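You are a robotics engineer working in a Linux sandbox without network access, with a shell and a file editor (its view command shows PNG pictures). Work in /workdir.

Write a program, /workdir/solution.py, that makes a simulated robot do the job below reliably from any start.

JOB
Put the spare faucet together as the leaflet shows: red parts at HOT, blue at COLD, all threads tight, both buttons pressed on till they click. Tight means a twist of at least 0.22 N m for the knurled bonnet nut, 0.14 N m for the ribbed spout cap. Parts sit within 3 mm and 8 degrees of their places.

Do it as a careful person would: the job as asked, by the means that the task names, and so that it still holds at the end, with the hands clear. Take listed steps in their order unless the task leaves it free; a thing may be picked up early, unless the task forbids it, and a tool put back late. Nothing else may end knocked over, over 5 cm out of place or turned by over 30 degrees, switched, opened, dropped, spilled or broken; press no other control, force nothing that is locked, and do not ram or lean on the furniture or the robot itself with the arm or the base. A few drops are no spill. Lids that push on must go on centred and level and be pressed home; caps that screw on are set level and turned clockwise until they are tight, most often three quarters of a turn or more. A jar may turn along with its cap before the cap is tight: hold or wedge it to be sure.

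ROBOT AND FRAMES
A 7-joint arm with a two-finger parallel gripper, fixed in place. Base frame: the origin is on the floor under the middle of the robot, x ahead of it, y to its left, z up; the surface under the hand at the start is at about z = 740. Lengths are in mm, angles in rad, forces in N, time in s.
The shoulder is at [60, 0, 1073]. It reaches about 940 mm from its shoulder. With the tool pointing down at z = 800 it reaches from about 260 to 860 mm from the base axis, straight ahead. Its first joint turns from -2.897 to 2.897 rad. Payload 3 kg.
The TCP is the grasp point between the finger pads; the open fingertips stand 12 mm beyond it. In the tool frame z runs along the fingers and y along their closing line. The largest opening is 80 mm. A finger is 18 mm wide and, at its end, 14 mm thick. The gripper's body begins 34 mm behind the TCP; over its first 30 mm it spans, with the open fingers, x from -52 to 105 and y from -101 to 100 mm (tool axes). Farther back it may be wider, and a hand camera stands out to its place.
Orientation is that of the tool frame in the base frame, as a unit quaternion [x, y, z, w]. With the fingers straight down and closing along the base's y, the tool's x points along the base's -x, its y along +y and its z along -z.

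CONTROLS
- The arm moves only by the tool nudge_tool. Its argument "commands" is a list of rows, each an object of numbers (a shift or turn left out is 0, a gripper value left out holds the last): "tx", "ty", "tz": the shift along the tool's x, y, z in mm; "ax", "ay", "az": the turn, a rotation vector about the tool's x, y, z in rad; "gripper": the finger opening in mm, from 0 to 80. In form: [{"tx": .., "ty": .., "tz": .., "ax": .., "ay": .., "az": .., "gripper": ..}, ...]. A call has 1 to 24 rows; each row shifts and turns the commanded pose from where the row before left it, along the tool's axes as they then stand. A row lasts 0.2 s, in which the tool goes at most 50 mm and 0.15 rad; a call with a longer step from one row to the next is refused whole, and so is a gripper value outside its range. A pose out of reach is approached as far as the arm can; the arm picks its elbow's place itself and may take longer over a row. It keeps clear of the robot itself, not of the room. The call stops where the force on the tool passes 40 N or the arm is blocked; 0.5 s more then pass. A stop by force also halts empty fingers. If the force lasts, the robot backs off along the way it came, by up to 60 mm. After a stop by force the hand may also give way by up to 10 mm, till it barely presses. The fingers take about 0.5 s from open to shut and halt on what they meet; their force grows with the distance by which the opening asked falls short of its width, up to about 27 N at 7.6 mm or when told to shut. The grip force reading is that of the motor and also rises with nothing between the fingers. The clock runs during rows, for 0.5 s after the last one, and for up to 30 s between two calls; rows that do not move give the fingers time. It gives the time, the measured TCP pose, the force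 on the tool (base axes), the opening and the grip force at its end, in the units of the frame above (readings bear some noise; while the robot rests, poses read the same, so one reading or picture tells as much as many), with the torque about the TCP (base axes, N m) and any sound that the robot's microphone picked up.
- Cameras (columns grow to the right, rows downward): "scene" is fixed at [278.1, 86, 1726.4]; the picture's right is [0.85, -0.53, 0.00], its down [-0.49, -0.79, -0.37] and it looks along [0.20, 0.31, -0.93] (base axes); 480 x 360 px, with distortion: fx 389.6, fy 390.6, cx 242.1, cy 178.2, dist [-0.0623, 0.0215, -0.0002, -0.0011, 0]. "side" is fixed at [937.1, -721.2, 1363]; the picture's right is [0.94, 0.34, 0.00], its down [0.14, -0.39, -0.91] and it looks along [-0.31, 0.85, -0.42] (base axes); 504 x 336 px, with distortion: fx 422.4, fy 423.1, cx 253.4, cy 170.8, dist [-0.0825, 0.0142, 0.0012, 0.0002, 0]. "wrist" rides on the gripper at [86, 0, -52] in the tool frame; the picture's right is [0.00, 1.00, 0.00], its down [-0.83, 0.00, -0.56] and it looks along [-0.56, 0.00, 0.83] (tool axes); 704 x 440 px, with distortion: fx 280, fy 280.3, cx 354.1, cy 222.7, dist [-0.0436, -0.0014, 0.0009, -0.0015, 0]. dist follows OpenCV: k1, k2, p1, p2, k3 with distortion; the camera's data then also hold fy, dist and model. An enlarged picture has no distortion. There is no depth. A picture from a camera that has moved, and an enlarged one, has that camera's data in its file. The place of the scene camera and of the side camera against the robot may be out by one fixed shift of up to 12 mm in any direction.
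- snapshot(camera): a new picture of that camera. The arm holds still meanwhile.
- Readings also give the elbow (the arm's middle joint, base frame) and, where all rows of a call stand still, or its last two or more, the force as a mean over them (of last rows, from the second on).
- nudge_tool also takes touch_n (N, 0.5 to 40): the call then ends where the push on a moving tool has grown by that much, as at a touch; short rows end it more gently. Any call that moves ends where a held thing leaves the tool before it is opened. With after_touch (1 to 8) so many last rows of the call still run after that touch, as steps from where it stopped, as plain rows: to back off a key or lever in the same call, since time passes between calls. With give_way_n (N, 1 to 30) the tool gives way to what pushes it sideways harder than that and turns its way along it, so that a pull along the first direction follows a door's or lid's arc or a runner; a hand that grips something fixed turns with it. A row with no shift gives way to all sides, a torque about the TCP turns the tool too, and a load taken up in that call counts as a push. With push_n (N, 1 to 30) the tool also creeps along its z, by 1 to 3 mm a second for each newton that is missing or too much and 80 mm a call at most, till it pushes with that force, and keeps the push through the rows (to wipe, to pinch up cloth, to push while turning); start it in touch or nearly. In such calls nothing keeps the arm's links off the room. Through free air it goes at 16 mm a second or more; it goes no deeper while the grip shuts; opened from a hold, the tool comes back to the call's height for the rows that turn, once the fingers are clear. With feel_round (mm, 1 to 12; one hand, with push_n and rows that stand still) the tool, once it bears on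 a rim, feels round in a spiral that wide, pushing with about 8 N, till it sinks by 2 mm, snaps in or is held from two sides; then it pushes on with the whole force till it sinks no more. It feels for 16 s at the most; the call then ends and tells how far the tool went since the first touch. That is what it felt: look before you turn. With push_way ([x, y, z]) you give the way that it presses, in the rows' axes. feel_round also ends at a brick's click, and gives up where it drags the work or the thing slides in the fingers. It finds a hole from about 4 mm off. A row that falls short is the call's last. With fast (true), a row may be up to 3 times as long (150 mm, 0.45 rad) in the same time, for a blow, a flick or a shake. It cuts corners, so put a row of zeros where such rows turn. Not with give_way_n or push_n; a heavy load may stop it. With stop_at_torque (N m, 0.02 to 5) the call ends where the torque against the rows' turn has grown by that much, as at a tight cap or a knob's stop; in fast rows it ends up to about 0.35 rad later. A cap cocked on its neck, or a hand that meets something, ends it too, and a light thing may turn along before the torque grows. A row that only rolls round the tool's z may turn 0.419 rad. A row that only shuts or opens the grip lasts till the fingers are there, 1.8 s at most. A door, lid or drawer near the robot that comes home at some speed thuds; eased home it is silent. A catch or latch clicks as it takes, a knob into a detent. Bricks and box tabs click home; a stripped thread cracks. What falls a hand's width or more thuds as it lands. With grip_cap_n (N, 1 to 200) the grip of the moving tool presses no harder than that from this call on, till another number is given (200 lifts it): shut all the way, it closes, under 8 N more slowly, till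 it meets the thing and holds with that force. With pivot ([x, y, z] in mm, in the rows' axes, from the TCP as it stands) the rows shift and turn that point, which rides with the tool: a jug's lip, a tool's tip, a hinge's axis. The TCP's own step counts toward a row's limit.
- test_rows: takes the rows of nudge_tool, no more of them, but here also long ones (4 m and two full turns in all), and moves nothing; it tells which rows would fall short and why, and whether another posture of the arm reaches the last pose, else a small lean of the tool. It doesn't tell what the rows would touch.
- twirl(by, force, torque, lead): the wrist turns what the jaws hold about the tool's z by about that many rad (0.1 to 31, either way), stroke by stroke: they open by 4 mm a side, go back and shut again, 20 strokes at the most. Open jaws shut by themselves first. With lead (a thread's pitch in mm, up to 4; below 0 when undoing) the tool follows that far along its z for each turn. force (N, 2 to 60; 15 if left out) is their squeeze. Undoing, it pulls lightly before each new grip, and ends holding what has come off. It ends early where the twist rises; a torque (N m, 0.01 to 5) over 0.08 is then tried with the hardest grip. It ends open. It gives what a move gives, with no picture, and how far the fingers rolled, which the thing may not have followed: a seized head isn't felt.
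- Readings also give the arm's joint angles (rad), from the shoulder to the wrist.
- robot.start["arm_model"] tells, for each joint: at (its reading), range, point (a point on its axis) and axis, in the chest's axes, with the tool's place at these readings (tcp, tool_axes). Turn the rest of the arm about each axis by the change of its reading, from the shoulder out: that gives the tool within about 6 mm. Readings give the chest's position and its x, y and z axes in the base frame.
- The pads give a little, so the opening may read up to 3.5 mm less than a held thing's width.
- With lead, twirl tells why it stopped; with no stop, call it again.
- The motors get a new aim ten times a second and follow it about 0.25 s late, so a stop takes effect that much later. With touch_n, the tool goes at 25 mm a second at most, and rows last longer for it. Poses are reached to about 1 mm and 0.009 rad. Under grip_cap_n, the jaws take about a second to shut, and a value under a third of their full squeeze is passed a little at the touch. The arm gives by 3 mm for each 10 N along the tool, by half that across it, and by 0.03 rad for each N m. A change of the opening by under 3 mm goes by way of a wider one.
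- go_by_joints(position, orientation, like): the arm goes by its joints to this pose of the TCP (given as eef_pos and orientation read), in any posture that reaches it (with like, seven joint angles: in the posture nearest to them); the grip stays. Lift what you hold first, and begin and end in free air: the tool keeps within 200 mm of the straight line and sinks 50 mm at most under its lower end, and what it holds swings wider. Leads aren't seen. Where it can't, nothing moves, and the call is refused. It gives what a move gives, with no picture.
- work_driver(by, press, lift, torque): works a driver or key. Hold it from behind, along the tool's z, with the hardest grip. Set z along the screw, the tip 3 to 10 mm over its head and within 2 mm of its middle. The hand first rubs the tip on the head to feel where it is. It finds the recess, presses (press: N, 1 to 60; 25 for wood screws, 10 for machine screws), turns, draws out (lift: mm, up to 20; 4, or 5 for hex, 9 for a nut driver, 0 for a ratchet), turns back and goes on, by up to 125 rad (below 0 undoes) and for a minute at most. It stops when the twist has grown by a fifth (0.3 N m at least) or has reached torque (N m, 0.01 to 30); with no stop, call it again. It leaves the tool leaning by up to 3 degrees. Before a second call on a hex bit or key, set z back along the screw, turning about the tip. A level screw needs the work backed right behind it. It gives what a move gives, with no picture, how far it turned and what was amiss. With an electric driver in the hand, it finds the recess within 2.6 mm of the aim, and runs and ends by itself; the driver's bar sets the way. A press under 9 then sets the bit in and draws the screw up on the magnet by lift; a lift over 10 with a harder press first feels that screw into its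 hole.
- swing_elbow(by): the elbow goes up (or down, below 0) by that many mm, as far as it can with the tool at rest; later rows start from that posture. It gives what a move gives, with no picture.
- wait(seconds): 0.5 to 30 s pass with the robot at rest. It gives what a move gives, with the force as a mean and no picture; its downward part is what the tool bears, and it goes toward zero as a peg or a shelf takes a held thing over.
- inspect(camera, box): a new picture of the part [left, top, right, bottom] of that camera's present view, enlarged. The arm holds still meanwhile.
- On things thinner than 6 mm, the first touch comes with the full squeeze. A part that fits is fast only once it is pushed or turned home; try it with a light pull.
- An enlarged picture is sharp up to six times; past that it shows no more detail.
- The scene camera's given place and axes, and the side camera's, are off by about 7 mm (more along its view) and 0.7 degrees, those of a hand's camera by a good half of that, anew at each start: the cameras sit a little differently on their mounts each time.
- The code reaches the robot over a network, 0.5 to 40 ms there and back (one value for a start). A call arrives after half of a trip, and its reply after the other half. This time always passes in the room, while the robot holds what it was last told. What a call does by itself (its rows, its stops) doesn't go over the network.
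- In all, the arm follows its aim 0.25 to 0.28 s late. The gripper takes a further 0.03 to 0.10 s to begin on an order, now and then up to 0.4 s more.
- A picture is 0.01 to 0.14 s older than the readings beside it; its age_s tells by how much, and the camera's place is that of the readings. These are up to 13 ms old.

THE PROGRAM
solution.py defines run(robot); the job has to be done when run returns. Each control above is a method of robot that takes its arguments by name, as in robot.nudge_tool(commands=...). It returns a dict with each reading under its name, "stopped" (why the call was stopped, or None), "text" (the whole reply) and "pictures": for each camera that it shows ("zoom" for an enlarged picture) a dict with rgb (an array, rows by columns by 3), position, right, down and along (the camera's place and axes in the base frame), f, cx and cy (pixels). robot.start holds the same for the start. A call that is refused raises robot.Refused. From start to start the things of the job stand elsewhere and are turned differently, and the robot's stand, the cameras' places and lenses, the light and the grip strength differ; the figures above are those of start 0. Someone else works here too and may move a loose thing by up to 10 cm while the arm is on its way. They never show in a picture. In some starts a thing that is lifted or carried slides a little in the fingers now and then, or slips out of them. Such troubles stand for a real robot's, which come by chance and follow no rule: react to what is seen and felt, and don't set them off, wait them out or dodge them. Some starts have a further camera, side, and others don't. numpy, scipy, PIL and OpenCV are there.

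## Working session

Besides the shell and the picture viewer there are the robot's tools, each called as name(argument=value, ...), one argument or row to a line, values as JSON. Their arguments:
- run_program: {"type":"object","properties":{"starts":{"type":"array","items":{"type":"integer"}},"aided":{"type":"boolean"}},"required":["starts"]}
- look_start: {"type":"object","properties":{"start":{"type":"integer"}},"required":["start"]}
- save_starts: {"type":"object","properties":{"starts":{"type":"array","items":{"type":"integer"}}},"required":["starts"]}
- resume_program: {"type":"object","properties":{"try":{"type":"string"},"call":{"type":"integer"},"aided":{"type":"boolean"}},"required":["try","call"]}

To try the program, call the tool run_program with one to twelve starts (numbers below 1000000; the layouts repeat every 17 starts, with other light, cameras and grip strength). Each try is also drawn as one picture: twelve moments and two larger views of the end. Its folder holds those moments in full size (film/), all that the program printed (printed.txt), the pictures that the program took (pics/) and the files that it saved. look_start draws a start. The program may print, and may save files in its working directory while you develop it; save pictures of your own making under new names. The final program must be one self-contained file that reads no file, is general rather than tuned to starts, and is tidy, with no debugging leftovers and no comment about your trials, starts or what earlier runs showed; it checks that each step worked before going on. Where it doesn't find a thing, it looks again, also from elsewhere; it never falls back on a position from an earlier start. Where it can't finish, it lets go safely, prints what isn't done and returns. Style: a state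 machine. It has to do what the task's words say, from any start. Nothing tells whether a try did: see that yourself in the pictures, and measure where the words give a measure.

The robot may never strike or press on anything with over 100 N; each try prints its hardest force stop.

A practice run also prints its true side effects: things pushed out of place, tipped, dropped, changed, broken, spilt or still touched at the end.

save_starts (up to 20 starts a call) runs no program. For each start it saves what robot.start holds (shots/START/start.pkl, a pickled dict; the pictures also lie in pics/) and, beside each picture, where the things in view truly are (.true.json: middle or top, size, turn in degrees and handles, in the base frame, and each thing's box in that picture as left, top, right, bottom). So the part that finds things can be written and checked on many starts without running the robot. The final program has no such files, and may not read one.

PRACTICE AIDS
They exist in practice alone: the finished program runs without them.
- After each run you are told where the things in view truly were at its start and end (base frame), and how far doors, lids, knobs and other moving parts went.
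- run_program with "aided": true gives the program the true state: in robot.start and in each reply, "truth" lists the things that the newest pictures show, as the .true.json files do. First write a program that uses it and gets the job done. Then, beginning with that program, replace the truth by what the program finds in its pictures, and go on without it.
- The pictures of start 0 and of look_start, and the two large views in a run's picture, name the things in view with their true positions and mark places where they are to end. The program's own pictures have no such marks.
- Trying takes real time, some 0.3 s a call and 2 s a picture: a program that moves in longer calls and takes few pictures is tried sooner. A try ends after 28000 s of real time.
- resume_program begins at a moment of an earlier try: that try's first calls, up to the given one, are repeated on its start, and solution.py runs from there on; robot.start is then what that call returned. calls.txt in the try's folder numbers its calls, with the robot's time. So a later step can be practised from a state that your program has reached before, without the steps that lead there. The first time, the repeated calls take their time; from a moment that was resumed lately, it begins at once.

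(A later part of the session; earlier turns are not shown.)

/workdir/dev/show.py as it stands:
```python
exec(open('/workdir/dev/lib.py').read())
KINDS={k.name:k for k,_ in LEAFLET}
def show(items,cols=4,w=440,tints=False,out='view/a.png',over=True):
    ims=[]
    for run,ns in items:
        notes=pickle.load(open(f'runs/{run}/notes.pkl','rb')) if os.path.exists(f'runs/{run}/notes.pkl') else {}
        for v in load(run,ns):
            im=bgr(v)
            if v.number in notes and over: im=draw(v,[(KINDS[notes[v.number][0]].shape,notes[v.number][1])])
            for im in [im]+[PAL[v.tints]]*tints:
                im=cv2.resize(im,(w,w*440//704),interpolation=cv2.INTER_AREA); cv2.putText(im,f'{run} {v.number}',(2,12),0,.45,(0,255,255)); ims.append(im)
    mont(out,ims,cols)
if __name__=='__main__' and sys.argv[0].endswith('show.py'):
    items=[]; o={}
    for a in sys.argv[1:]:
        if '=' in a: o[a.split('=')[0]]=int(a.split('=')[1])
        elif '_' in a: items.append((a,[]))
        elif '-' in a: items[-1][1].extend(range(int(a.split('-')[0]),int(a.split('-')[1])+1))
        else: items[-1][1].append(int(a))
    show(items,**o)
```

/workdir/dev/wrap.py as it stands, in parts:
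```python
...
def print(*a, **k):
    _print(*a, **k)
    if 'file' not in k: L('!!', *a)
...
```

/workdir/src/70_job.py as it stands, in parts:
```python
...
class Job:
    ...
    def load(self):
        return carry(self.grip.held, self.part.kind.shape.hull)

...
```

```bash
cd /workdir; python3 dev/show.py 028_start6 137-141 cols=3 w=420; for r in runs/02[5678]_*; do awk '/^INSERT rubber/{f=1} /^CHECK/{f=0} f&&/touch_n|push_n/{print FILENAME, substr($0,1,170)} /=> held/{h=$0} /^INSERT rubber/{print h}' $r/log.txt; done | sed 's/runs.//; s/.log.txt//; s/j3.*lean/l/; s/  */ /g; s/stopped.*//' | paste - - | cut -c1-200 | head -50
```

```text
 => held [-0.19 0.08 16.06] [ 0. 0. -1.] 31.4 	025_start0 t187 n7 {'touch_n': 6} p[610.0, 357.0, 818.3] e[0.11 0.33 8.92] l0.00 F[-0.5, -0.4, 1.1] Mz-0.03 g16.1/27.6 
 => held [-0.59 0.07 16.41] [ 0.01 0. -1. ] 31.4 	025_start0 t238 n7 {'touch_n': 6} p[610.4, 153.5, 818.4] e[ 0.88 -0.05 8.67] l0.01 F[0.5, 0.7, 1.1] Mz0.01 g16.5/27.4 
 => held [-0.48 -0.03 16.56] [ 0. -0. -1.] 31.4 	025_start10 t138 n7 {'touch_n': 6} p[285.5, 577.7, 818.3] e[0.24 0.64 8.2 ] l0.00 F[-0.7, -1.0, 1.2] Mz0.01 g16.3/21.8 
 => held [-0.75 0.04 16.97] [ 0.09 -0. -1. ] 31.4 	025_start10 t182 n7 {'touch_n': 6} p[429.5, 434.0, 819.0] e[-0.08 -0.37 8.49] l0.09 F[0.3, -0.1, 1.4] Mz-0.03 g16.1/21.8 
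 => held [-0.67 -0.06 15.88] [-0. 0.01 -1. ] 31.4 	025_start12 t144 n7 {'touch_n': 6} p[609.5, 356.8, 818.3] e[-1.19 -0.28 8.91] l0.01 F[-0.1, -0.5, -0.1] Mz0.0 g16.0/42.2 
 => held [-0.14 -0.12 16.55] [ 0. -0. -1.] 31.4 	025_start12 t480 n7 {'touch_n': 6} p[609.7, 153.0, 818.2] e[-0.43 -0.63 8.13] l0.00 F[1.1, -0.2, 0.7] Mz-0.05 g16.0/41.7 
 => held [-0.49 0.44 15.22] [-0.02 -0.01 -1. ] 31.4 	025_start15 t194 n7 {'touch_n': 6} p[710.5, 256.6, 818.5] e[-0.27 -0.2 9.34] l0.03 F[0.0, 0.5, 0.6] Mz-0.01 g16.1/22.8 
 => held [-0.2 0.22 15.72] [ 0. 0. -1.] 31.4 	025_start15 t319 n7 {'touch_n': 6} p[709.7, 53.5, 818.4] e[-0.53 0.26 8.73] l0.01 F[0.5, -0.3, 0.4] Mz0.01 g16.0/22.9 
 => held [-0.05 -0.1 16.66] [ 0.01 0. -1. ] 31.4 	025_start16 t149 n7 {'touch_n': 6} p[559.3, 407.9, 820.9] e[-0.3 1.21 11.13] l0.01 F[-0.2, -0.5, 1.1] Mz-0.03 g16.0/27.0 
025_start16 t151 n3 {'push_n': 8, 'feel_round': 3} p[558.9, 406.9, 818.5] e[-0.4 -1. -2.4] l0.01 F[0.1, -0.3, -0.2] Mz0.0 g16.0/27.4 	 => held [ 2.21 -0.1 17.9 ] [-0.26 0. -0.97] 31.4 
025_start16 t199 n7 {'touch_n': 6} p[557.9, 199.8, 823.5] e[-0.59 -1.6 12.53] l0.27 F[-0.6, -0.1, 0.6] Mz-0.01 g16.0/26.5 	025_start16 t206 n3 {'push_n': 8, 'feel_round': 3} p[558.7, 201.6, 820.3] e[ 
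 => held [-0.91 -0. 16.19] [ 0.01 -0. -1. ] 31.4 	025_start5 t156 n7 {'touch_n': 6} p[609.8, 356.7, 818.4] e[-1.05 0.01 8.59] l0.01 F[-0.8, 0.0, 1.2] Mz-0.03 g15.9/26.9 
 => held [-0.08 -0.05 15.29] [-0.02 0. -1. ] 31.4 	025_start5 t208 n7 {'touch_n': 6} p[609.8, 153.2, 818.5] e[-0.5 -0.16 9.61] l0.02 F[0.3, 0.2, 1.1] Mz0.01 g16.4/27.2 
 => held [-0.37 0.06 15.31] [ 0. 0. -1.] 31.4 	027_start12 t150 n7 {'touch_n': 6} p[611.2, 356.4, 820.7] e[ 0.9 -0.58 11.81] l0.01 F[-0.2, 0.1, 0.3] Mz0.04 g16.0/42.1 
027_start12 t153 n3 {'push_n': 8, 'feel_round': 3} p[609.8, 355.6, 818.5] e[-1.4 -0.8 -2.2] l0.01 F[0.8, 0.9, 0.8] Mz-0.02 g16.0/41.7 	 => held [-0.49 -0. 15.7 ] [ 0.01 0. -1. ] 31.4 
027_start12 t446 n7 {'touch_n': 6} p[610.0, 152.7, 818.4] e[ 0.05 -1.14 9.12] l0.01 F[0.3, 0.5, 1.1] Mz0.02 g16.1/41.8 	 => held [-1.09 -0.23 15.93] [ 0.02 -0. -1. ] 31.4 
027_start14 t346 n7 {'touch_n': 6} p[249.4, 683.1, 818.5] e[ 0.3 -0.23 8.8 ] l0.01 F[0.4, -0.2, -0.1] Mz0.01 g15.9/36.7 	 => held [ 0.37 -0.12 16.73] [ 0. -0. -1.] 31.4 
027_start14 t404 n7 {'touch_n': 6} p[393.4, 539.6, 818.3] e[-0.49 -0.02 7.81] l0.00 F[-0.2, -0.6, 0.3] Mz-0.02 g16.2/36.7 	 => held [ 1.61 -0.12 17.78] [-0.27 0. -0.96] 31.4 
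027_start15 t331 n7 {'touch_n': 6} p[709.3, 253.3, 820.3] e[ 0.1 -0.15 9.63] l0.28 F[-0.2, -0.2, 0.2] Mz-0.01 g16.2/22.7 	 => held [-0.15 0.03 16.06] [-0.02 0. -1. ] 31.4 
027_start15 t381 n7 {'touch_n': 6} p[710.3, 53.6, 818.7] e[-0.07 0.31 9.51] l0.02 F[0.1, 0.6, 0.0] Mz0.01 g16.4/23.3 	 => held [ 0.26 0.26 16.53] [-0.1 -0.01 -1. ] 31.4 
027_start3 t410 n7 {'touch_n': 6} p[648.0, -142.5, 819.2] e[0.12 0.01 9.18] l0.10 F[-0.1, -0.1, -0.5] Mz0.01 g16.3/34.8 	 => held [-0.94 0.22 16.51] [ 0.01 -0.01 -1. ] 31.4 
027_start3 t461 n7 {'touch_n': 6} p[505.6, -286.5, 821.6] e[ 1.19 0.16 11.54] l0.01 F[0.1, 0.2, -0.4] Mz0.02 g15.9/34.8 	027_start3 t462 n3 {'push_n': 8, 'feel_round': 3} p[504.6, -286.9, 818.5] e[-1.
 => held [-0.4 0.21 16.54] [ 0. -0. -1.] 31.4 	027_start5 t142 n7 {'touch_n': 6} p[609.8, 356.4, 818.6] e[-0.61 -0.44 8.56] l0.01 F[1.5, -0.2, 0.3] Mz0.0 g16.2/27.1 
 => held [ 0.21 0.18 14.86] [-0.02 -0.01 -1. ] 31.4 	027_start5 t210 n7 {'touch_n': 6} p[610.0, 153.5, 818.5] e[-0.11 -0.04 10.13] l0.02 F[-0.2, -0.1, 0.5] Mz0.02 g16.1/26.4 
027_start5 t227 n3 {'push_n': 8, 'feel_round': 3} p[609.8, 153.8, 818.4] e[-0.2 0.3 -0.1] l0.01 F[-0.2, -7.2, 7.7] Mz0.04 g16.4/27.3 	027_start5 t228 n9 {'touch_n': 6} p[609.9, 153.9, 818.4] e[ 0.1 0.
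027_start5 t240 n17 {'touch_n': 15} p[618.9, 46.3, 909.6] e[-0.27 0.99 -0.18] l0.02 F[0.4, 0.6, 0.0] Mz0.02 g10.0/0.0 	027_start5 t281 n6 {'touch_n': 5} p[639.7, 56.0, 755.7] e[0.14 0.28 1.3 ] l0.00 F
027_start5 t290 n8 {'touch_n': 3} p[622.1, 24.3, 753.4] e[ 0.17 1.24 -0.13] l0.00 F[-0.8, 0.1, 0.1] Mz0.02 g16.2/27.5 	027_start5 t324 n6 {'touch_n': 5} p[628.7, 25.5, 755.8] e[0.62 0.11 0.07] l0.48 F
027_start5 t338 n8 {'touch_n': 3} p[637.7, -10.6, 755.6] e[-1.13 -0.39 -0.66] l0.83 F[-0.3, -0.1, 0.6] Mz0.01 g16.6/26.8 	027_start5 t378 n4 {'touch_n': 5} p[641.1, -14.1, 756.7] e[ 2.23 -0.72 -0.3 ] 
 => held [-0.91 0.01 15.81] [ 0.02 0. -1. ] 31.4 	027_start5 t391 n7 {'touch_n': 6} p[610.0, 153.1, 818.8] e[0.32 0.12 9.47] l0.01 F[-0.9, 0.3, 0.4] Mz-0.03 g16.7/27.1 
 => held [ 0.01 -0.14 15.59] [-0. 0. -1.] 31.4 	027_start6 t804 n7 {'touch_n': 6} p[356.0, -659.8, 818.3] e[-0.39 0.08 9.07] l0.00 F[-0.1, -0.1, 0.6] Mz-0.01 g15.9/24.7 
 => held [-1.16 -0.15 15.86] [-0. 0. -1.] 31.4 	027_start6 t865 n7 {'touch_n': 6} p[152.8, -661.3, 820.7] e[ 0.17 -0.54 11.2 ] l0.00 F[-0.4, 1.1, 0.4] Mz0.02 g16.3/25.1 
027_start6 t872 n3 {'push_n': 8, 'feel_round': 3} p[153.6, -660.7, 818.4] e[ 0.8 0.6 -2.3] l0.01 F[0.4, -0.5, 0.4] Mz-0.02 g16.3/25.0 	 => held [-1.1 0.01 14.97] [ 0.02 -0. -1. ] 31.4 
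028_start14 t372 n7 {'touch_n': 6} p[249.0, 684.0, 819.5] e[-0.33 0.89 9.73] l0.02 F[1.0, -2.7, 1.3] Mz-0.01 g16.3/36.7 	 => held [-1.43 -0.18 15.66] [ 0.02 0. -1. ] 31.4 
028_start14 t458 n7 {'touch_n': 6} p[394.0, 538.9, 819.5] e[0.71 0.45 9.04] l0.02 F[-0.8, 0.8, 0.0] Mz0.01 g16.1/36.9 	 => held [-1.05 -0.03 16.41] [-0. 0.01 -1. ] 31.4 
028_start16 t130 n7 {'touch_n': 6} p[561.2, 407.4, 821.2] e[ 0.42 0.54 10.45] l0.01 F[-0.7, 0.2, 0.8] Mz0.0 g16.5/27.5 	028_start16 t137 n3 {'push_n': 8, 'feel_round': 3} p[560.3, 406.2, 818.4] e[-0.9
 => held [ 2.43 -0. 18.29] [-0.28 -0. -0.96] 31.4 	028_start16 t186 n7 {'touch_n': 6} p[558.2, 201.3, 820.3] e[-0.18 0.05 7.71] l0.28 F[0.7, 0.7, 0.7] Mz0.0 g16.3/27.0 
 => held [-0.01 0.02 15.67] [-0.02 0. -1. ] 31.4 	028_start2 t134 n7 {'touch_n': 6} p[559.2, 406.6, 818.6] e[-0.43 0.23 8.33] l0.02 F[0.6, 0.1, 0.5] Mz-0.01 g16.1/23.8 
 => held [-0.04 0.04 16.09] [ 0.01 -0. -1. ] 31.4 	028_start2 t175 n7 {'touch_n': 6} p[560.6, 203.4, 818.6] e[0.7 0.08 7.89] l0.01 F[0.1, 0.4, 0.6] Mz0.01 g16.2/23.4 
 => held [-0.84 0.23 16.49] [ 0. -0. -1.] 31.4 	028_start5 t131 n7 {'touch_n': 6} p[610.1, 356.2, 818.5] e[-0.77 -0.69 7.59] l0.00 F[-0.5, 0.1, -0.4] Mz0.01 g16.1/26.8 
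 => held [-0.35 -0. 15.53] [-0. -0. -1.] 31.4 	028_start5 t173 n7 {'touch_n': 6} p[610.0, 153.0, 818.3] e[-0.38 -0.39 8.35] l0.00 F[-0.5, 0.3, 0.8] Mz-0.01 g16.2/27.4 
 => held [-0.76 -0.15 15.41] [ 0.01 -0. -1. ] 31.4 	028_start6 t676 n7 {'touch_n': 6} p[356.5, -659.1, 819.0] e[0.13 0.34 9.5 ] l0.01 F[-0.4, -0.2, 0.4] Mz-0.03 g16.4/24.7 
 => held [-0.54 -0.15 16.43] [ 0. 0. -1.] 31.4 	028_start6 t782 n7 {'touch_n': 6} p[357.6, -660.0, 819.8] e[ 0.53 -0.29 9.28] l0.01 F[-0.2, -0.2, 0.5] Mz-0.04 g16.5/25.0 
 => held [-0.45 -0.02 15.84] [-0. 0. -1.] 31.4 	028_start8 t134 n7 {'touch_n': 6} p[710.9, 356.2, 820.3] e[ 0.45 -0.61 10.02] l0.00 F[-0.3, -0.4, 0.3] Mz-0.03 g16.5/26.0 
028_start8 t139 n3 {'push_n': 8, 'feel_round': 3} p[709.5, 356.3, 818.3] e[-1.4 0.1 -2. ] l0.01 F[-0.2, -0.3, 0.6] Mz-0.03 g16.5/26.1 stopp	 => held [-0.22 0.07 16.19] [ 0. -0. -1.] 31.4 
028_start8 t182 n7 {'touch_n': 6} p[710.3, 153.7, 819.5] e[0.07 0.34 8.87] l0.01 F[0.1, 1.1, 0.7] Mz0.01 g16.2/25.9 	
```

View /workdir/view/a.png

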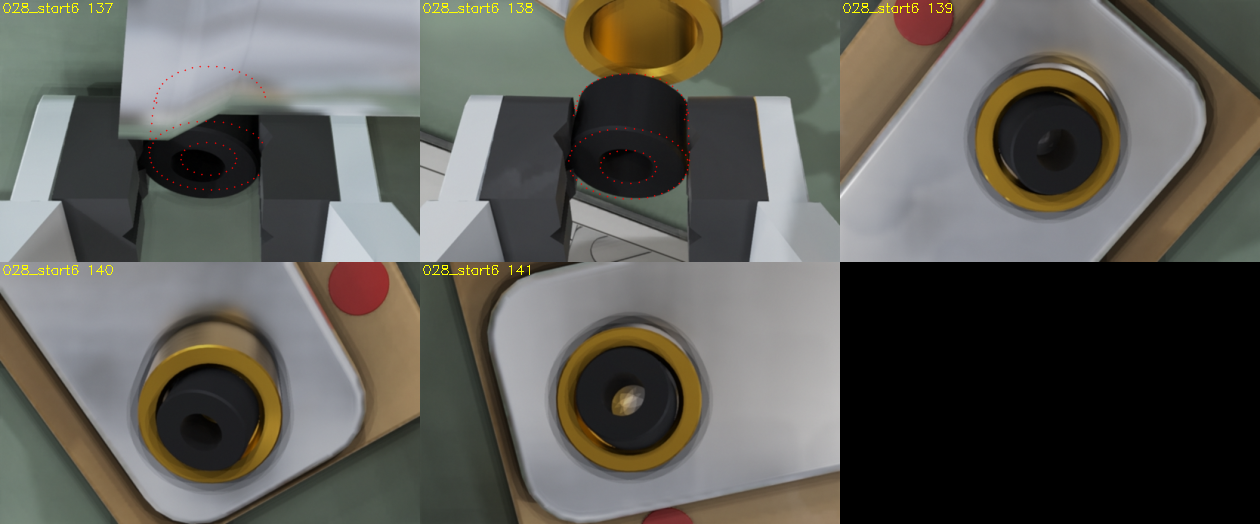

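```bash
cd /workdir; grep -n "^!!" runs/028_start5/log.txt | cut -c1-150; n=$(grep -n "^GRASP spout cap" runs/028_start5/log.txt | cut -d: -f1); for k in $n; do sed -n "$((k-8)),$((k+14))p" runs/028_start5/log.txt | grep -v "pic " | sed 's/j3.*lean/l/; s/  */ /g' | cut -c1-200; echo ....; done
```

```text
875:!! GRASP: a move fell short (stopped in row 4: the held thing left the tool; the commanded pose is now the measured one)
963:!! GRASP: the spout cap has slipped out of the fingers
1006:!! CARRY: a move fell short (stopped in row 8: the held thing left the tool; the commanded pose is now the measured one)
1020:!! CHECK: the spout cap is not on its post
1973:!! Not done: spout cap on the middle post
1974:!! real 2544s cpu 624s pics 455 MB 384
 => part spout cap [469.06 343.55 740.42] yaw-0.2 tilt0.0 h0.0 score 0.96 TRUE d[0.06 0.55 0.17] {'size': [34.0, 34.0, 23.0], 'yaw': 177.0, 'tilt': 0, 'foot_top_z': [740.0, 763.0]}
PLAN spout cap call639
 => held [ 3.86 0. 18.67] [-0.28 0. -0.96] 48 
APPROACH spout cap call639
 t994 n10 p[478.7, 361.1, 826.0] e[-1.05 -0.79 -0.59] l0.28 F[0.2, -0.1, 0.1] Mz0.01 g47.7/0.1 
 t995 n0 {'by': 300} p[479.0, 361.5, 826.0] e[-0.75 -0.39 -0.59] l0.28 F[-0.6, 0.4, 0.5] Mz-0.01 g47.7/0.0 
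 t996 n4 p[472.6, 350.8, 784.0] e[-0.94 -0.43 -0.5 ] l0.28 F[0.6, 0.0, 0.2] Mz-0.04 g47.7/0.1 
GRASP spout cap call643
 t999 n7 {'touch_n': 5} p[469.9, 344.6, 758.4] e[ 0.06 -0.28 -0.6 ] l0.28 F[0.2, 0.6, 0.8] Mz0.01 g47.7/0.0 
 t1000 n1 p[469.9, 344.6, 758.3] e[ 0.06 -0.28 -0.7 ] l0.28 F[-0.1, 0.1, 0.5] Mz-0.02 g33.2/27.1 
 t1002 n4 p[479.7, 362.1, 825.5] e[-0.05 0.21 -0.68] l0.28 F[-0.4, 0.3, 0.4] Mz0.03 g0.0/19.9 
!! GRASP: the spout cap has slipped out of the fingers
RECOVER spout cap call647
 t1002 n0 {'seconds': 0.5} p[479.9, 362.1, 825.6] e[ 0.15 0.21 -0.58] l0.28 F[-0.4, 0.0, 0.3] Mz-0.01 g0.0/19.4 
 t1004 n1 p[479.9, 362.1, 825.6] e[ 0.15 0.21 -0.58] l0.28 F[-0.2, -0.2, 0.4] Mz0.0 g10.0/0.0 
 t1007 n17 {'touch_n': 15} p[490.7, 382.5, 906.9] e[-1. 0.11 -0.27] l0.28 F[-0.1, 0.0, -0.9] Mz0.02 g10.0/0.0 
CHOOSE spout cap call650
SEARCH spout cap call650
 t1010 n10 p[468.9, 361.4, 963.9] e[0.46 0.1 0.5 ] l0.25 F[0.2, -0.3, 0.6] Mz-0.03 g79.8/0.1 
 t1014 n17 p[481.9, 373.0, 962.9] e[-0.94 -0.2 -0.5 ] l0.25 F[-0.5, 0.6, -0.3] Mz0.0 g79.8/0.1 
....
 => part spout cap [448.28 363.2 740.42] yaw-0.1 tilt0.0 h0.0 score 0.94 TRUE d[0.28 0.2 0.17] {'size': [34.0, 34.0, 23.0], 'yaw': -175.0, 'tilt': 0, 'foot_top_z': [740.0, 763.0]}
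PLAN spout cap call663
 => held [ 0. 0. 18.] [ 0. 0. -1.] 48 
APPROACH spout cap call663
 t1034 n9 p[448.8, 362.0, 828.2] e[ 0.52 -1.2 -0.22] l0.00 F[0.2, -0.5, -0.3] Mz-0.01 g47.9/0.0 
 t1035 n0 {'by': 300} p[448.8, 362.0, 827.8] e[ 0.52 -1.2 -0.62] l0.00 F[0.2, 0.1, 0.7] Mz0.02 g47.9/0.0 
 t1036 n4 p[448.9, 362.0, 781.0] e[ 0.62 -1.2 -0.62] l0.00 F[-0.6, 0.0, 0.6] Mz0.01 g47.9/0.0 
GRASP spout cap call667
 t1037 n1 p[448.2, 363.2, 781.3] e[-0.08 -0. 0.3 ] l0.00 F[0.1, -0.6, 0.5] Mz-0.02 g47.9/0.1 
 t1039 n6 {'touch_n': 5} p[449.3, 363.4, 758.0] e[1.02 0.2 0. ] l0.00 F[-1.7, 0.1, 0.0] Mz0.0 g47.9/0.0 
 t1040 n1 p[448.3, 363.1, 758.2] e[ 0.02 -0.1 0.2 ] l0.00 F[0.0, -0.2, 0.3] Mz0.01 g47.9/0.1 
 t1041 n1 p[448.6, 363.4, 758.1] e[0.32 0.2 0.1 ] l0.01 F[-0.2, -0.4, 0.4] Mz0.03 g33.0/27.2 
 t1043 n4 p[448.1, 362.2, 828.2] e[-0.18 -1. 0.2 ] l0.01 F[-0.9, 1.0, -0.7] Mz0.0 g33.0/26.5 
 => held [-0.3 -0.02 17.68] [-0.01 -0. -1. ] 48 
CARRY spout cap call673
 t1045 n8 p[609.8, 255.0, 884.6] e[-0.57 -0.31 -1.49] l0.01 F[0.1, 0.1, 0.2] Mz-0.03 g0.0/20.7 stopped in row 8: the held thing left the tool; the commanded pose is 
!! CARRY: a move fell short (stopped in row 8: the held thing left the tool; the commanded pose is now the measured one)
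RECOVER spout cap call674
 t1046 n0 {'seconds': 0.5} p[609.7, 254.9, 884.5] e[-0.1 -0.1 -0.1] l0.01 F[0.3, 0.3, -0.1] Mz-0.03 g0.0/21.1 
 t1047 n1 p[609.7, 254.8, 884.5] e[-0.1 -0.2 -0.1] l0.01 F[-0.2, -1.1, -0.1] Mz-0.03 g9.6/0.0 thud, thud, thud, thud 
 t1049 n6 {'touch_n': 15} p[611.0, 255.9, 909.5] e[ 0.84 0.97 -0.6 ] l0.01 F[0.5, 0.1, 0.9] Mz0.02 g9.6/0.0 
....
```

```bash
cd /workdir; cat src/40_arm.py
```

```text
# ------------------------------------------------------------------- the arm

SHOULDER = np.array([60.0, 0.0, 1073.0])
FINGERS_DOWN = pose(turn=(0, np.pi, 0))
CAMERA_TILT = 0.597
CAMERA_MOUNT = pose((86.3, 0, -51.5), (0, -CAMERA_TILT, 0)) @ spin(np.pi / 2)
TWIST_RANGE = (-1.9, 3.5)
STRETCH_RANGE = (243.0, 714.0)
UPPER_ARM, FOREARM, FOREARM_CRANK = 327.0, 393.0, 0.21
PAD_MIDDLE, FINGERTIP = 3.2, 11.7


def tool_pose(at, yaw, pitch=0.0):
    """Fingers down, with the camera looking toward yaw; pitch leans the fingertips that way."""
    return pose(at) @ spin(yaw) @ pose(turn=(0, -pitch, 0)) @ FINGERS_DOWN


def bearing(point):
    return heading(np.asarray(point) - SHOULDER)


def attitude(tool):
    """A tool pose's lean (a rotation vector) and its yaw, unwound as the wrist would have it."""
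    lean = swing(-UP, tool[:3, 2])
    yaw = heading(-(lean[:3, :3].T @ tool[:3, 0]))
    middle = bearing(tool[:3, 3]) + np.mean(TWIST_RANGE)
    return turn_of(lean), middle + wrap(yaw - middle)


def twist_of(tool):
    return attitude(tool)[1] - bearing(tool[:3, 3])


def glide(start, goal, step, turn):
    """Poses from start (left out) to goal, at most step mm and turn rad apart."""
    (lean0, yaw0), (lean1, yaw1) = attitude(start), attitude(goal)
    shift = goal[:3, 3] - start[:3, 3]
    count = max(np.linalg.norm(shift) / step, 1.1 * np.hypot(np.linalg.norm(lean1 - lean0), yaw1 - yaw0) / turn, 1)
    return [pose(start[:3, 3] + k * shift, lean0 + k * (lean1 - lean0))
            @ spin(yaw0 + k * (yaw1 - yaw0)) @ FINGERS_DOWN
            for k in np.linspace(0, 1, int(np.ceil(count)) + 1)[1:]]


def wrist_of(tool):
    """Roughly the frame of the wrist's hinge: x away from the shoulder, y along the hinge."""
    up = -tool[:3, 2]
    top = tool[:3, 3] + 207 * up
    hinge = unit(np.cross(up, top - SHOULDER))
    out = np.cross(hinge, up)
    return pose(top - 88 * out, np.array([out, hinge, up]).T)


def in_reach(tool, slack=0):
    """Whether the arm can take a pose with its elbow on top and its wrist bent downward.
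    slack (1 or -1) widens or narrows the limits a little."""
    span = wrist_of(tool)[:3, 3] - SHOULDER
    stretch = np.linalg.norm(span)
    if not STRETCH_RANGE[0] - 8 * slack < stretch < STRETCH_RANGE[1] + min(4 * slack, 15 * slack):
        return False
    dip = np.arccos((FOREARM ** 2 + stretch ** 2 - UPPER_ARM ** 2) / (2 * FOREARM * stretch)) + FOREARM_CRANK
    forearm = spin(heading(span)) @ pose(turn=(0, dip - np.arcsin(span[2] / stretch), 0))
    along, aside, above = tool[:3, 2] @ forearm[:3, :3]
    twists = twist_of(tool) + np.array([0, np.arctan2(aside, 0.25 - min(above, 0))])
    return (np.arctan2(above, along) < 0.05 + 0.1 * slack
            and TWIST_RANGE[0] - 0.15 * slack < twists.min() and twists.max() < TWIST_RANGE[1] + 0.15 * slack)


def mismatch(tool, other):
    """How far apart two poses are, in mm at about the size of the hand."""
    return np.linalg.norm((tool - other) * [60, 60, 60, 1])


def sight(yaw, slant):
    """The direction that looks down and toward yaw, at this slant from the vertical."""
    return np.sin(slant) * level(yaw) - np.cos(slant) * UP


def vantage(target, distance, yaw, slant, dip=-0.15):
    """The tool pose from which the camera has this sight of a target."""
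    tool = tool_pose((0, 0, 0), yaw, slant - dip - CAMERA_TILT)
    return pose(target - distance * sight(yaw, slant) - carry(tool, CAMERA_MOUNT[:3, 3])) @ tool


def backed(tool, distance):
    return tool @ pose((0, 0, -distance))


@lru_cache(maxsize=None)
def finger_shapes(gap):
    inner = gap / 2
    return [Shape(Block((-8.8, 8.8), (side * inner, side * (inner + 13.5)), (-5.8, FINGERTIP)),
                  Block((-9.5, 9.5), (side * (inner + 9), side * (inner + 20)), (-15, -5.8)),
                  Block((-10.5, 10.5), (side * (inner + 14), side * (inner + 26)), (-37, -15)))
            for side in (-1, 1)]


@lru_cache(maxsize=None)
def hand_points():
    """Points on the hand without its fingers: palm, the box behind it, camera and wrist."""
    pieces = [(Block((-21, 21), (-101, 101), (-62, -35.5)), 8),
              (Block((-30, 30), (-104, 102), (-110, -62)), 20),
              (Block((-52, -28), (-17, 17), (-88, -39)), 9),
              (Block((-14, 14), (-14, 14), (-25, 4), frame=CAMERA_MOUNT), 8),
              (pipe((90, 0, -65), (30, 0, -95), 8, OTHER), 12),
              (Block((-39, 39), (-90, 95), (-160, -110)), 30),
              (Drum(52, -300, -160), 25)]
    return np.concatenate([carry(piece.frame, piece.skin(gap)[0]) for piece, gap in pieces])


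FOREARM_POINTS = carry(swing(UP, (0, 1, 0)), Drum(58, -80, 128).skin(25)[0])


class Arm:
    """The robot's controls in terms of poses, and its hand camera."""

    def __init__(self, robot):
        self.robot, self.reply = robot, robot.start
        self.camera, self.lens = Camera(), robot.start["pictures"]["wrist"]
        self.aim = self.tool
        self.clicked = False

    @property
    def tool(self):
        return pose(self.reply["eef_pos"], Rotation.from_quat(self.reply["orientation"]).as_matrix())

    @property
    def gap(self):
        return self.reply["finger_gap"]

    @property
    def squeezes(self):
        return self.gap > 2 and self.reply["grip_force"] > 4

    @property
    def contortion(self):
        """How far the upper arm or the forearm has rolled away from the plain posture."""
        return max(abs(self.reply["joint angles"][2]), abs(self.reply["joint angles"][4]) - 0.8)

    def call(self, control, **arguments):
        """Runs a control that gives readings; returns why it was stopped, if it was."""
        self.reply = getattr(self.robot, control)(**arguments)
        self.clicked |= any(sound in str(self.reply.get("heard")) for sound in ("snap", "click"))
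        return self.reply["stopped"]

    def nudge(self, rows, **options):
        """Runs any number of rows, and keeps track of the commanded pose."""
        for first in range(0, len(rows), 24):
            batch = rows[first:first + 24]
            stopped = self.call("nudge_tool", commands=batch, **options)
            for row in batch:
                self.aim = self.aim @ pose([row.get(k, 0) for k in ("tx", "ty", "tz")],
                                           [row.get(k, 0) for k in ("ax", "ay", "az")])
            cut_short = stopped or "push_n" not in options and mismatch(self.aim, self.tool) > 10
            if cut_short or "push_n" in options:
                self.aim = self.tool
            if cut_short:
                return stopped
        return None

    def rows_to(self, goals, step, turn):
        rows, last = [], self.aim
        for goal in goals:
            for frame in glide(last, goal, step, turn):
                change = inverse(last) @ frame
                values = [*change[:3, 3], *turn_of(change)]
                rows.append(dict(zip(("tx", "ty", "tz", "ax", "ay", "az"), map(float, values))))
                last = frame
        return rows

    def move(self, *goals, step=45.0, gap=None, settle=0, **options):
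        """Goes straight from goal to goal; returns why the move was stopped, if it was."""
        rows = self.rows_to(goals, step, 0.14)
        if gap is not None:
            rows[0]["gripper"] = float(min(gap, 80))
        return self.nudge(rows + [{}] * settle, **options)

    def trim(self, goal, within=0.6):
        """Corrects the last of a move by the readings; returns why it was stopped, if it was."""
        for _ in range(3):
            miss = inverse(self.tool) @ goal
            if np.linalg.norm(miss[:3, 3] * [1, 1, 0.5]) < within and np.linalg.norm(turn_of(miss)) < 0.014:
                break
            drift = inverse(self.aim) @ self.tool
            share = 0.8 if np.linalg.norm(drift[:3, 3]) > 1.5 else 0.5
            self.aim = self.aim @ pose(share * drift[:3, 3], 0.5 * turn_of(drift))
            stopped = self.move(goal, step=5.0)
            if stopped:
                return stopped
        return None

    def grip(self, gap):
        return self.nudge([{"gripper": float(min(gap, 80))}])

    def release(self):
        """Opens the fingers a little, and further if they have caught on something."""
        for _ in range(3):
            self.grip(self.gap + 9)
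            if not self.squeezes:
                break

    def view_of(self, picture):
        """The picture's axes are read more finely than the tool's, the tool's place more truly."""
        view = View(picture, self.camera)
        tool = pose(self.tool[:3, 3], (view.told @ inverse(CAMERA_MOUNT))[:3, :3])
        view.tool, view.told = tool, tool @ CAMERA_MOUNT
        view.screens = [(finger, tool) for finger in finger_shapes(round(self.gap))]
        return view

    def snapshot(self):
        return self.view_of(self.robot.snapshot(camera="wrist")["pictures"]["wrist"])

    def look(self, point, radius):
        """An enlarged picture of what lies within radius of a point."""
        local = carry(inverse(self.tool @ CAMERA_MOUNT @ self.camera.error), point)
        extent = np.array(self.lens["rgb"].shape[1::-1])
        flat = local[:2] / max(local[2], 20.0)
        spot = (self.lens["f"] * flat * (1 + self.lens["dist"][0] * min(flat @ flat, 2.0))
                + [self.lens["cx"], self.lens["cy"]])
        half = self.lens["f"] * radius * np.sqrt(1 + flat[1] ** 2) / max(local[2], 20.0)
        half = np.clip(half / extent[1], 1 / 11, 1 / 2) * extent
        spot = np.clip(spot, half, extent - half)
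        box = [int(round(v)) for v in (*(spot - half), *(spot + half))]
        return self.view_of(self.robot.inspect(camera="wrist", box=box)["pictures"]["zoom"])
```

```bash
cd /workdir; sed -n '862,877p;1006,1075p' runs/028_start5/log.txt | grep -v "^    t\|stock" | cut -c1-200; grep "^SEARCH\|^LOCATE\|^!!\|^DRAG\|^GRASP" runs/028_start5/log.txt | tail -22 | cut -c1-80 | tr '\n' ';'; awk '/^    t/{if (match($0,/F\[[^]]*\]/)){s=substr($0,RSTART+2,RLENGTH-3); split(s,a,","); f=sqrt(a[1]^2+a[2]^2+a[3]^2); if (f>2.4 && NR>1020) print NR, substr($0,1,160)}}' runs/028_start5/log.txt | head; ls runs/028_start5 | grep -v "^v[0-9]\|^s[0-9]"; cat runs/028_start5/printed.txt | tail -5
```

```text
  => held [-2.1  -0.   25.74] [ 0.11 -0.   -0.99] 48 
APPROACH spout call584
  pic 151 by look_at
GRASP spout call587
  pic 152 by look_at
!! GRASP: a move fell short (stopped in row 4: the held thing left the tool; the commanded pose is now the measured one)
RECOVER spout call594
!! CARRY: a move fell short (stopped in row 8: the held thing left the tool; the commanded pose is now the measured one)
RECOVER spout cap call674
CHECK spout cap call677
  pic 177 by look_at
  pic 178 by look_round
  pic 179 by look_round
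  pic 180 by look_round
!! CHECK: the spout cap is not on its post
  => part spout cap [609.75 255.   823.33] yaw-15.0 tilt0.0 h82.9 score 0.31 TRUE d[-459.25 2464.    817.08] {'size': [34.0, 34.0, 23.0], 'yaw': -73.0, 'tilt': 90, 'foot_top_z': [-3.0, 37.0]}
SEARCH spout cap call685
  pic 181 by look_round
  pic 182 by look_round
  pic 183 by look_round
  body [610.02 255.11 740.42] yaw-0.0 tilt0.0 err [-0.46  2.44  0.39] clutter 41 leaflets 1 rest 1
  cpu 13
CHOOSE spout cap call691
LOCATE spout cap call691
  pic 184 by look_round
  pic 185 by look_round
  pic 186 by look_round
  again spout cap [-12.68   0.22   0.69] 0.37
  => part spout cap [619.78 258.71 801.35] yaw179.8 tilt90.2 h60.9 score 0.40 TRUE d[-438.47 2467.68  784.3 ] {'size': [34.0, 34.0, 23.0], 'yaw': -73.0, 'tilt': 90, 'foot_top_z': [-3.0, 37.0]}
SEARCH spout cap call698
  pic 187 by look_round
  pic 188 by look_round
  pic 189 by look_round
  body [610.02 255.11 740.42] yaw-0.0 tilt0.0 err [-0.46  2.44  0.39] clutter 42 leaflets 1 rest 1
  cpu 14
CHOOSE spout cap call704
LOCATE spout cap call704
  pic 190 by look_round
  pic 191 by look_round
  pic 192 by look_round
  again spout cap [8.82 0.87 0.67] 0.06
  => part spout cap [433.48 247.76 766.28] yaw92.3 tilt89.8 h25.9 score 0.46 TRUE d[-635.81 2467.51  749.31] {'size': [34.0, 34.0, 23.0], 'yaw': -73.0, 'tilt': 90, 'foot_top_z': [-3.0, 37.0]}
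SEARCH spout cap call710
  pic 193 by look_round
  pic 194 by look_round
  pic 195 by look_round
  body [610.02 255.11 740.42] yaw-0.0 tilt0.0 err [-0.46  2.44  0.39] clutter 44 leaflets 1 rest 1
  cpu 12
CHOOSE spout cap call716
SEARCH spout cap call716
LOCATE spout cap call1140;SEARCH spout cap call1147;LOCATE spout cap call1153;SEARCH spout cap call1159;LOCATE spout cap call1164;SEARCH spout cap call1171;LOCATE spout cap call1177;SEARCH spout cap call1183;SEARCH spout cap call1188;LOCATE spout cap call1274;SEARCH spout cap call1281;LOCATE spout cap call1288;SEARCH spout cap call1294;SEARCH spout cap call1298;LOCATE spout cap call1306;SEARCH spout cap call1313;LOCATE spout cap call1319;SEARCH spout cap call1325;LOCATE spout cap call1331;SEARCH spout cap call1337;!! Not done: spout cap on the middle post;!! real 2544s cpu 624s pics 455 MB 384;calls.txt
film
film.png
log.txt
notes.pkl
pics
printed.txt
solution.py
GRASP: the spout cap has slipped out of the fingers
CARRY: a move fell short (stopped in row 8: the held thing left the tool; the commanded pose is now the measured one)
CHECK: the spout cap is not on its post
Not done: spout cap on the middle post
real 2544s cpu 624s pics 455 MB 384
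```

```bash
cd /workdir; cat src/50_room.py; grep -h "left the tool\|slipped out" runs/0[12]*/log.txt | grep "^!!" | cut -c1-70 | sort | uniq -c
```

```text
# ------------------------------------------------------------------ the room

TABLE = 740.0
FAR = 2000.0
WALL_GAP, RAIL_GAP, RAIL_HEIGHT = 19.0, 2.0, 105.0
LEAFLET_SLOPE, LEAFLET_LENGTH = 0.98, 330.0
AMPLE = 10.0


def opened(mask, size):
    return cv2.morphologyEx(mask.astype(np.uint8), cv2.MORPH_OPEN, np.ones((size, size), np.uint8)) > 0


def blobs_of(mask, least=1):
    """The (row, column) lists of a mask's connected parts, the largest first."""
    _, labels, stats, _ = cv2.connectedComponentsWithStats(mask.astype(np.uint8))
    order = 1 + np.argsort(-stats[1:, cv2.CC_STAT_AREA])
    return [np.argwhere(labels == k) for k in order if stats[k, cv2.CC_STAT_AREA] >= least]


class Chart:
    """A plan of the table round the faucet, as some pictures and an earlier chart show it."""

    CELL, HALF = 3.0, 280

    def __init__(self, body, views, earlier=None):
        self.body = body
        steps = self.CELL * np.arange(-self.HALF, self.HALF + 1)
        self.grid = carry(body, lattice(steps, steps, [0])[:, :, 0])
        self.bare = self.bare_in(views)
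        self.pale = np.any([view.tints_at(self.grid) == WHITE for view in views], axis=0)
        if earlier:
            self.bare, self.pale = self.bare | earlier.bare, self.pale | earlier.pale
        self.pale &= ~self.bare
        top = self.place(blobs_of(opened(self.bare, 5))[0])
        self.low, self.high = top.min(0), top.max(0)

    def bare_in(self, views):
        return np.any([opened(view.tints_at(self.grid) == GREEN, 2) for view in views], axis=0)

    def place(self, cells):
        return (np.asarray(cells, float) - self.HALF) * self.CELL

    def spans(self, points, margin=0):
        """Which of the points are over the table."""
        local = carry(inverse(self.body), points)[..., :2]
        return np.all((local > self.low + margin) & (local < self.high - margin), axis=-1)

    def walls(self):
        """All beyond the table counts as a wall with a rail on it, except on the robot's side."""
        span = (-FAR, FAR)
        return [(Shape(Block(xs, ys, (bottom, FAR))), self.body)
                for gap, bottom in ((WALL_GAP, -FAR), (RAIL_GAP, RAIL_HEIGHT))
                for xs, ys in (((self.high[0] + gap, FAR), span),
                               (span, (self.high[1] + gap, FAR)),
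                               (span, (-FAR, self.low[1] - gap)))]

    def leaflets(self):
        """Leaflets behind the faucet, known by a long straight foot with table before it and paper beyond."""
        feet = []
        for angle in np.radians(np.arange(-35, 35.1, 1.0)):
            turn = cv2.getRotationMatrix2D((self.HALF, self.HALF), -np.degrees(angle), 1)
            bare, pale = (cv2.warpAffine(layer.astype(np.float32), turn, layer.shape)
                          for layer in (self.bare, self.pale))
            sheet = np.roll(cv2.blur(pale, (15, 21)), -11, 0) > 0.6
            length = (np.roll(bare, 1, 0) * np.roll(pale, -1, 0) * sheet).sum(1) * self.CELL
            for row in np.flatnonzero(length > 130):
                paper = cv2.blur(pale[row + 1:row + 4].mean(0, keepdims=True), (5, 1)) > 0.4
                run = blobs_of(paper)[0][:, 1]
                feet.append((length[row], angle, self.place(row), self.place([run.min(), run.max()])))
        found = []
        for _, angle, ahead, ends in sorted(feet, key=lambda foot: -foot[0]):
            foot = self.body @ spin(angle) @ pose((ahead, 0, 0))
            middle = carry(foot, (0, ends.mean(), 0))
            if ahead > 60 and ends[1] - ends[0] > 170 and distance_to(found, middle[None]) > 40:
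                slope = pose(turn=(0, -LEAFLET_SLOPE, 0))
                sheet = Block((0, LEAFLET_LENGTH), ends, (-6, 0), frame=slope)
                prop = Block((LEAFLET_LENGTH - 6, LEAFLET_LENGTH), ends, (-300, 0), frame=slope)
                found.append((Shape(sheet, prop), foot))
        return found

    def clutter(self, views, known):
        """Boxes round whatever covers the table and is none of the known things."""
        strange = np.zeros_like(self.bare)
        for view in views:
            odd = view.tints != UNSEEN
            for shape, frame in known:
                odd &= ~view.cover(shape, frame, 4)
            strange |= remap(odd.astype(np.uint8), view.project(self.grid), cv2.INTER_NEAREST) > 0
        strange &= ~self.bare_in(views) & self.spans(self.grid, 10)
        patches = []
        for blob in blobs_of(opened(strange, 3)):
            tiles = (blob - blob.min(0)) // 50 @ (1, 100)
            patches += [self.place(blob[tiles == tile]) for tile in np.unique(tiles)]
        return [self.box_round(points) for points in patches]

    def tiles(self):
        """Boxes that cover the whole table: what has not been looked at may hold anything."""
        corners = lattice(*(spaced(low, high, 110) for low, high in zip(self.low, self.high)), [0])[:, :, 0, :2]
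        return [self.box_round(corners[row:row + 2, column:column + 2].reshape(-1, 2))
                for row, column in np.ndindex(corners[1:, 1:, 0].shape)]

    def box_round(self, points):
        """A box over some points of the chart, the higher the wider they spread."""
        middle, sides, angle = cv2.minAreaRect(points.astype(np.float32))
        xs, ys = ((-side / 2 - 2, side / 2 + 2) for side in sides)
        box = Shape(Block(xs, ys, (0, np.clip(1.2 * min(sides), 35, 85))))
        return box, self.body @ pose((*middle, 0)) @ spin(np.radians(angle))


def distance_to(things, points, limit=50.0):
    """The least distance, up to a limit, from the points to any of the (shape, pose) pairs."""
    low, high = points.min(0, initial=np.inf), points.max(0, initial=-np.inf)
    for shape, frame in things:
        middle = carry(frame, shape.middle)
        if np.maximum(low - middle, middle - high).max() < shape.size + limit:
            limit = distances_to([(shape, frame)], points, limit).min()
    return limit


def distances_to(things, points, limit):
    """Each point's distance, up to a limit, from the nearest of the (shape, pose) pairs."""
    distances = np.full(points.shape[:-1], float(limit))
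    for shape, frame in things:
        near = np.linalg.norm(points - carry(frame, shape.middle), axis=-1) < shape.size + limit
        if near.any():
            distances[near] = np.minimum(distances[near], shape.distance(carry(inverse(frame), points[near])))
    return distances


def best_of(options, *clearances):
    """Of (cost, choice) pairs, the choice whose least clearance less its cost is best; None if none is clear."""
    def merit(spare):
        return spare - 3 / spare if spare > 0 else -np.inf

    best, top = None, -np.inf
    for cost, choice in sorted(options, key=lambda option: option[0]):
        spare = AMPLE
        for clearance in clearances:
            if merit(spare) - cost > top:
                spare = min(spare, clearance(choice))
        if merit(spare) - cost > top:
            best, top = choice, merit(spare) - cost
    return best


class Room:
    """What the arm has to keep clear of, as lists of (shape, pose) pairs."""

    def __init__(self):
        self.furniture, self.clutter = [], []

    def clearance(self, tools, gap, things, load=NO_POINTS, least=0):
        """The room to spare round the hand, and round a load (points in its frame), at these poses.
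        Clutter may be no more than shade, so it always leaves a trace of room."""
        fingers = np.concatenate([load, *(finger.skin for finger in finger_shapes(round(gap)))])
        spare = AMPLE
        for tool in tools:
            tips = carry(tool, fingers)
            arm = np.concatenate([carry(tool, hand_points()), carry(wrist_of(tool), FOREARM_POINTS)])
            if tips[len(load):, 2].min() < TABLE + 1 or arm[:, 2].min() < TABLE + 1:
                return -np.inf
            low = arm[arm[:, 2] < TABLE + 130]
            spare = min(spare, (distance_to(self.furniture, np.concatenate([tips, arm])) - 2) / 3,
                        distance_to(things, tips, 12) - 1, distance_to(things, low, 14) - 3,
                        max(distance_to(self.clutter, np.concatenate([tips, low]), AMPLE), 0.1))
            if spare <= least:
                break
        return spare
      3 !! CARRY: a move fell short (stopped in row 1: the held thing left the
      1 !! CARRY: a move fell short (stopped in row 2: the held thing left the
      3 !! CARRY: a move fell short (stopped in row 3: the held thing left the
      1 !! CARRY: a move fell short (stopped in row 7: the held thing left the
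      2 !! CARRY: a move fell short (stopped in row 8: the held thing left the
      4 !! GRASP: a move fell short (stopped in row 4: the held thing left the
      1 !! GRASP: the spout cap has slipped out of the fingers
      1 !! INSERT: a move fell short (stopped in row 3: the held thing left th
      1 !! PARK: a move fell short (stopped in row 11: the held thing left the
```

View /workdir/runs/028_start5/film.png

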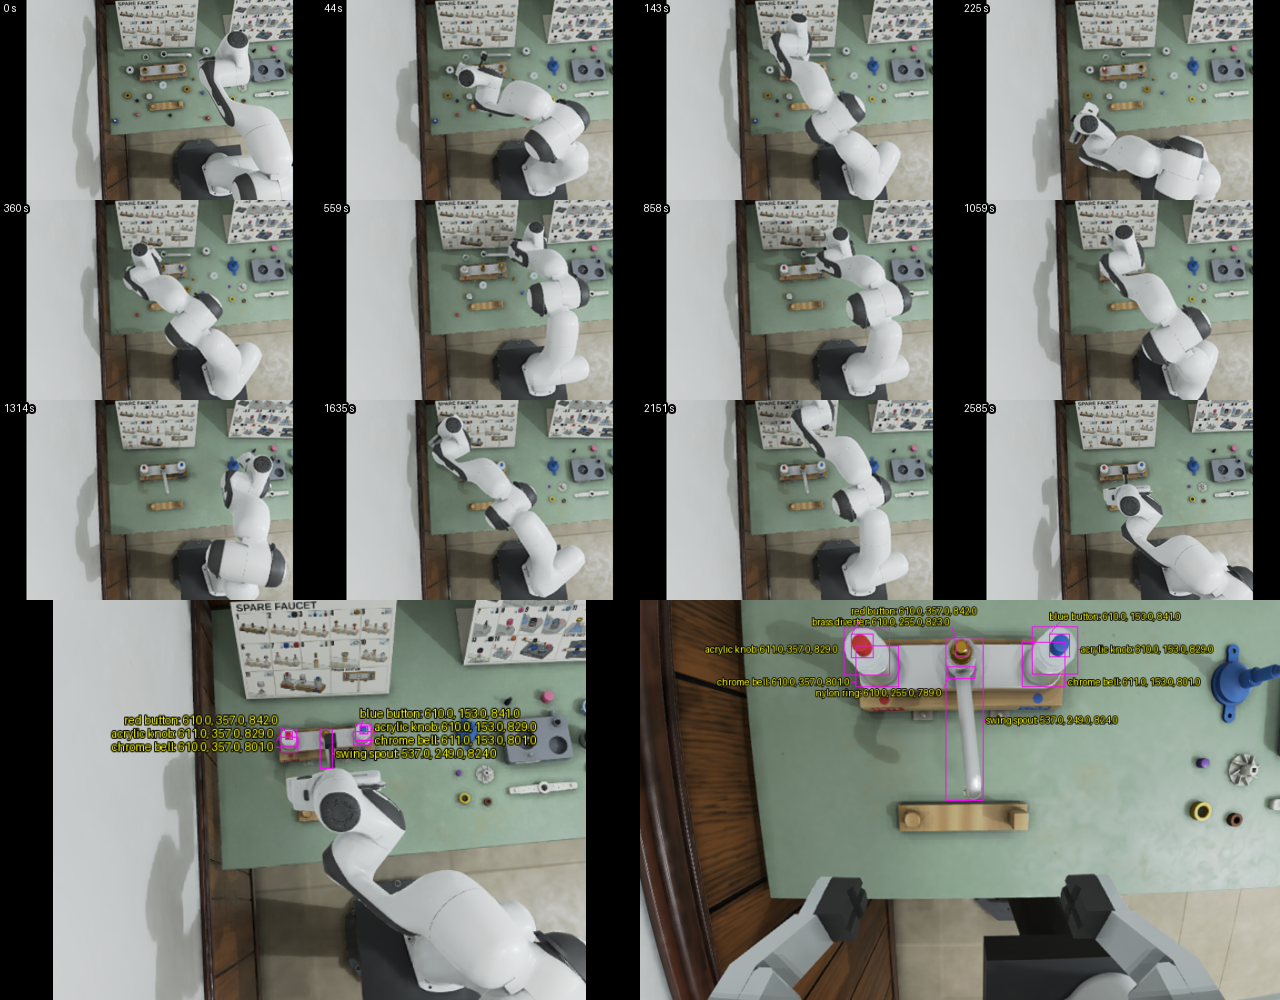

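```bash
cd /workdir; cat dev/st.py dev/c1.py; python3 - <<'E'
import json,glob
for s in range(17):
    for f in glob.glob(f'shots/{s}/pics/*scene*.true.json'):
        d=json.load(open(f)); ts=d['things'] if isinstance(d,dict) else d
        print(s,[(t['name'],t['centre'],t['size'],t.get('yaw')) for t in ts if 'leaflet' in t['name']])
E
grep "leaflets" runs/028_start5/log.txt | awk '{print $(NF-2)}' | tr '\n' ' '
```

```text
exec(open('/workdir/dev/lib.py').read())
_KINDS = {k.name: k for k, _ in LEAFLET}
_w=open('/workdir/dev/wrap.py').read(); exec(_w[_w.index('def _restore'):_w.index('_fa = find_again')])
class Rb: pass
def state(run,call):
    d=pickle.load(open(f'/workdir/runs/{run}/s{call:04d}.pkl','rb')); r=Rb(); r.start=dict(d['reply']); r.start['joint angles']=[0]*7
    return _restore(r,d)
exec(open('/workdir/dev/st.py').read())
def plan_img(b,k=0.5,extra=()):
    ch=b.chart; im=np.where(ch.bare[...,None],np.uint8([90,160,90]),np.uint8([40,40,40]))
    im=cv2.resize(im,None,fx=3*k,fy=3*k,interpolation=cv2.INTER_NEAREST)
    def P(p): l=carry(inverse(b.body),p); return ((l[...,[1,0]]/3+280.5)*3*k).astype(np.int32)
    for ts,col in ((b.things(),(255,255,255)),(b.room.clutter,(0,0,255)),(b.leaflets,(255,0,0)),(extra,(0,255,255))):
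        for s,f in ts:
            for h in s.hulls: cv2.polylines(im,[cv2.convexHull(P(carry(f,h)))],True,col,1)
    lo,hi=((ch.low-30)/3+280)*3*k,((ch.high+30)/3+280)*3*k
    return im[max(int(lo[0]),0):int(hi[0]),max(int(lo[1]),0):int(hi[1])][::-1,::-1].copy()
if __name__=='__main__':
  ims=[]
  for run in sys.argv[1:]:
    call=int(sorted(glob.glob(f'runs/{run}/s0*.pkl'))[0][-8:-4]); j=state(run,call); b=j.bench
    ns=[1]+[int(m) for m in re.findall(r'pic (\d+) by (?:survey|<listcomp>)',open(f'runs/{run}/log.txt').read().split('CALIBRATE')[0])]
    vs=load(run,ns); b.loose=[]; b.draw_chart(vs); t=time.time()
    b.room.clutter=b.chart.tiles(); n=len(b.room.clutter); b.take_stock(vs[1:],j.wanted)
    print(run,ns,n,len(b.room.clutter),len(b.loose),round(time.time()-t),b.chart.low,b.chart.high)
    ims.append(cv2.resize(plan_img(b),(620,400)))
  cv2.imwrite('view/a.png',np.vstack([np.hstack(ims[i:i+2]) for i in range(0,len(ims),2)]))
0 []
1 []
2 []
3 []
4 []
5 []
6 []
7 []
8 []
9 []
10 []
11 []
12 []
13 []
14 []
15 []
16 []
1 1 1 1 1 1 1 1 3 3 3 3 3 3 3 3 3 3 3 3 3 3 3 3 3 3 3 3 2 2 2 2 2 2 2 2 2 2 2 2 2 2 
```

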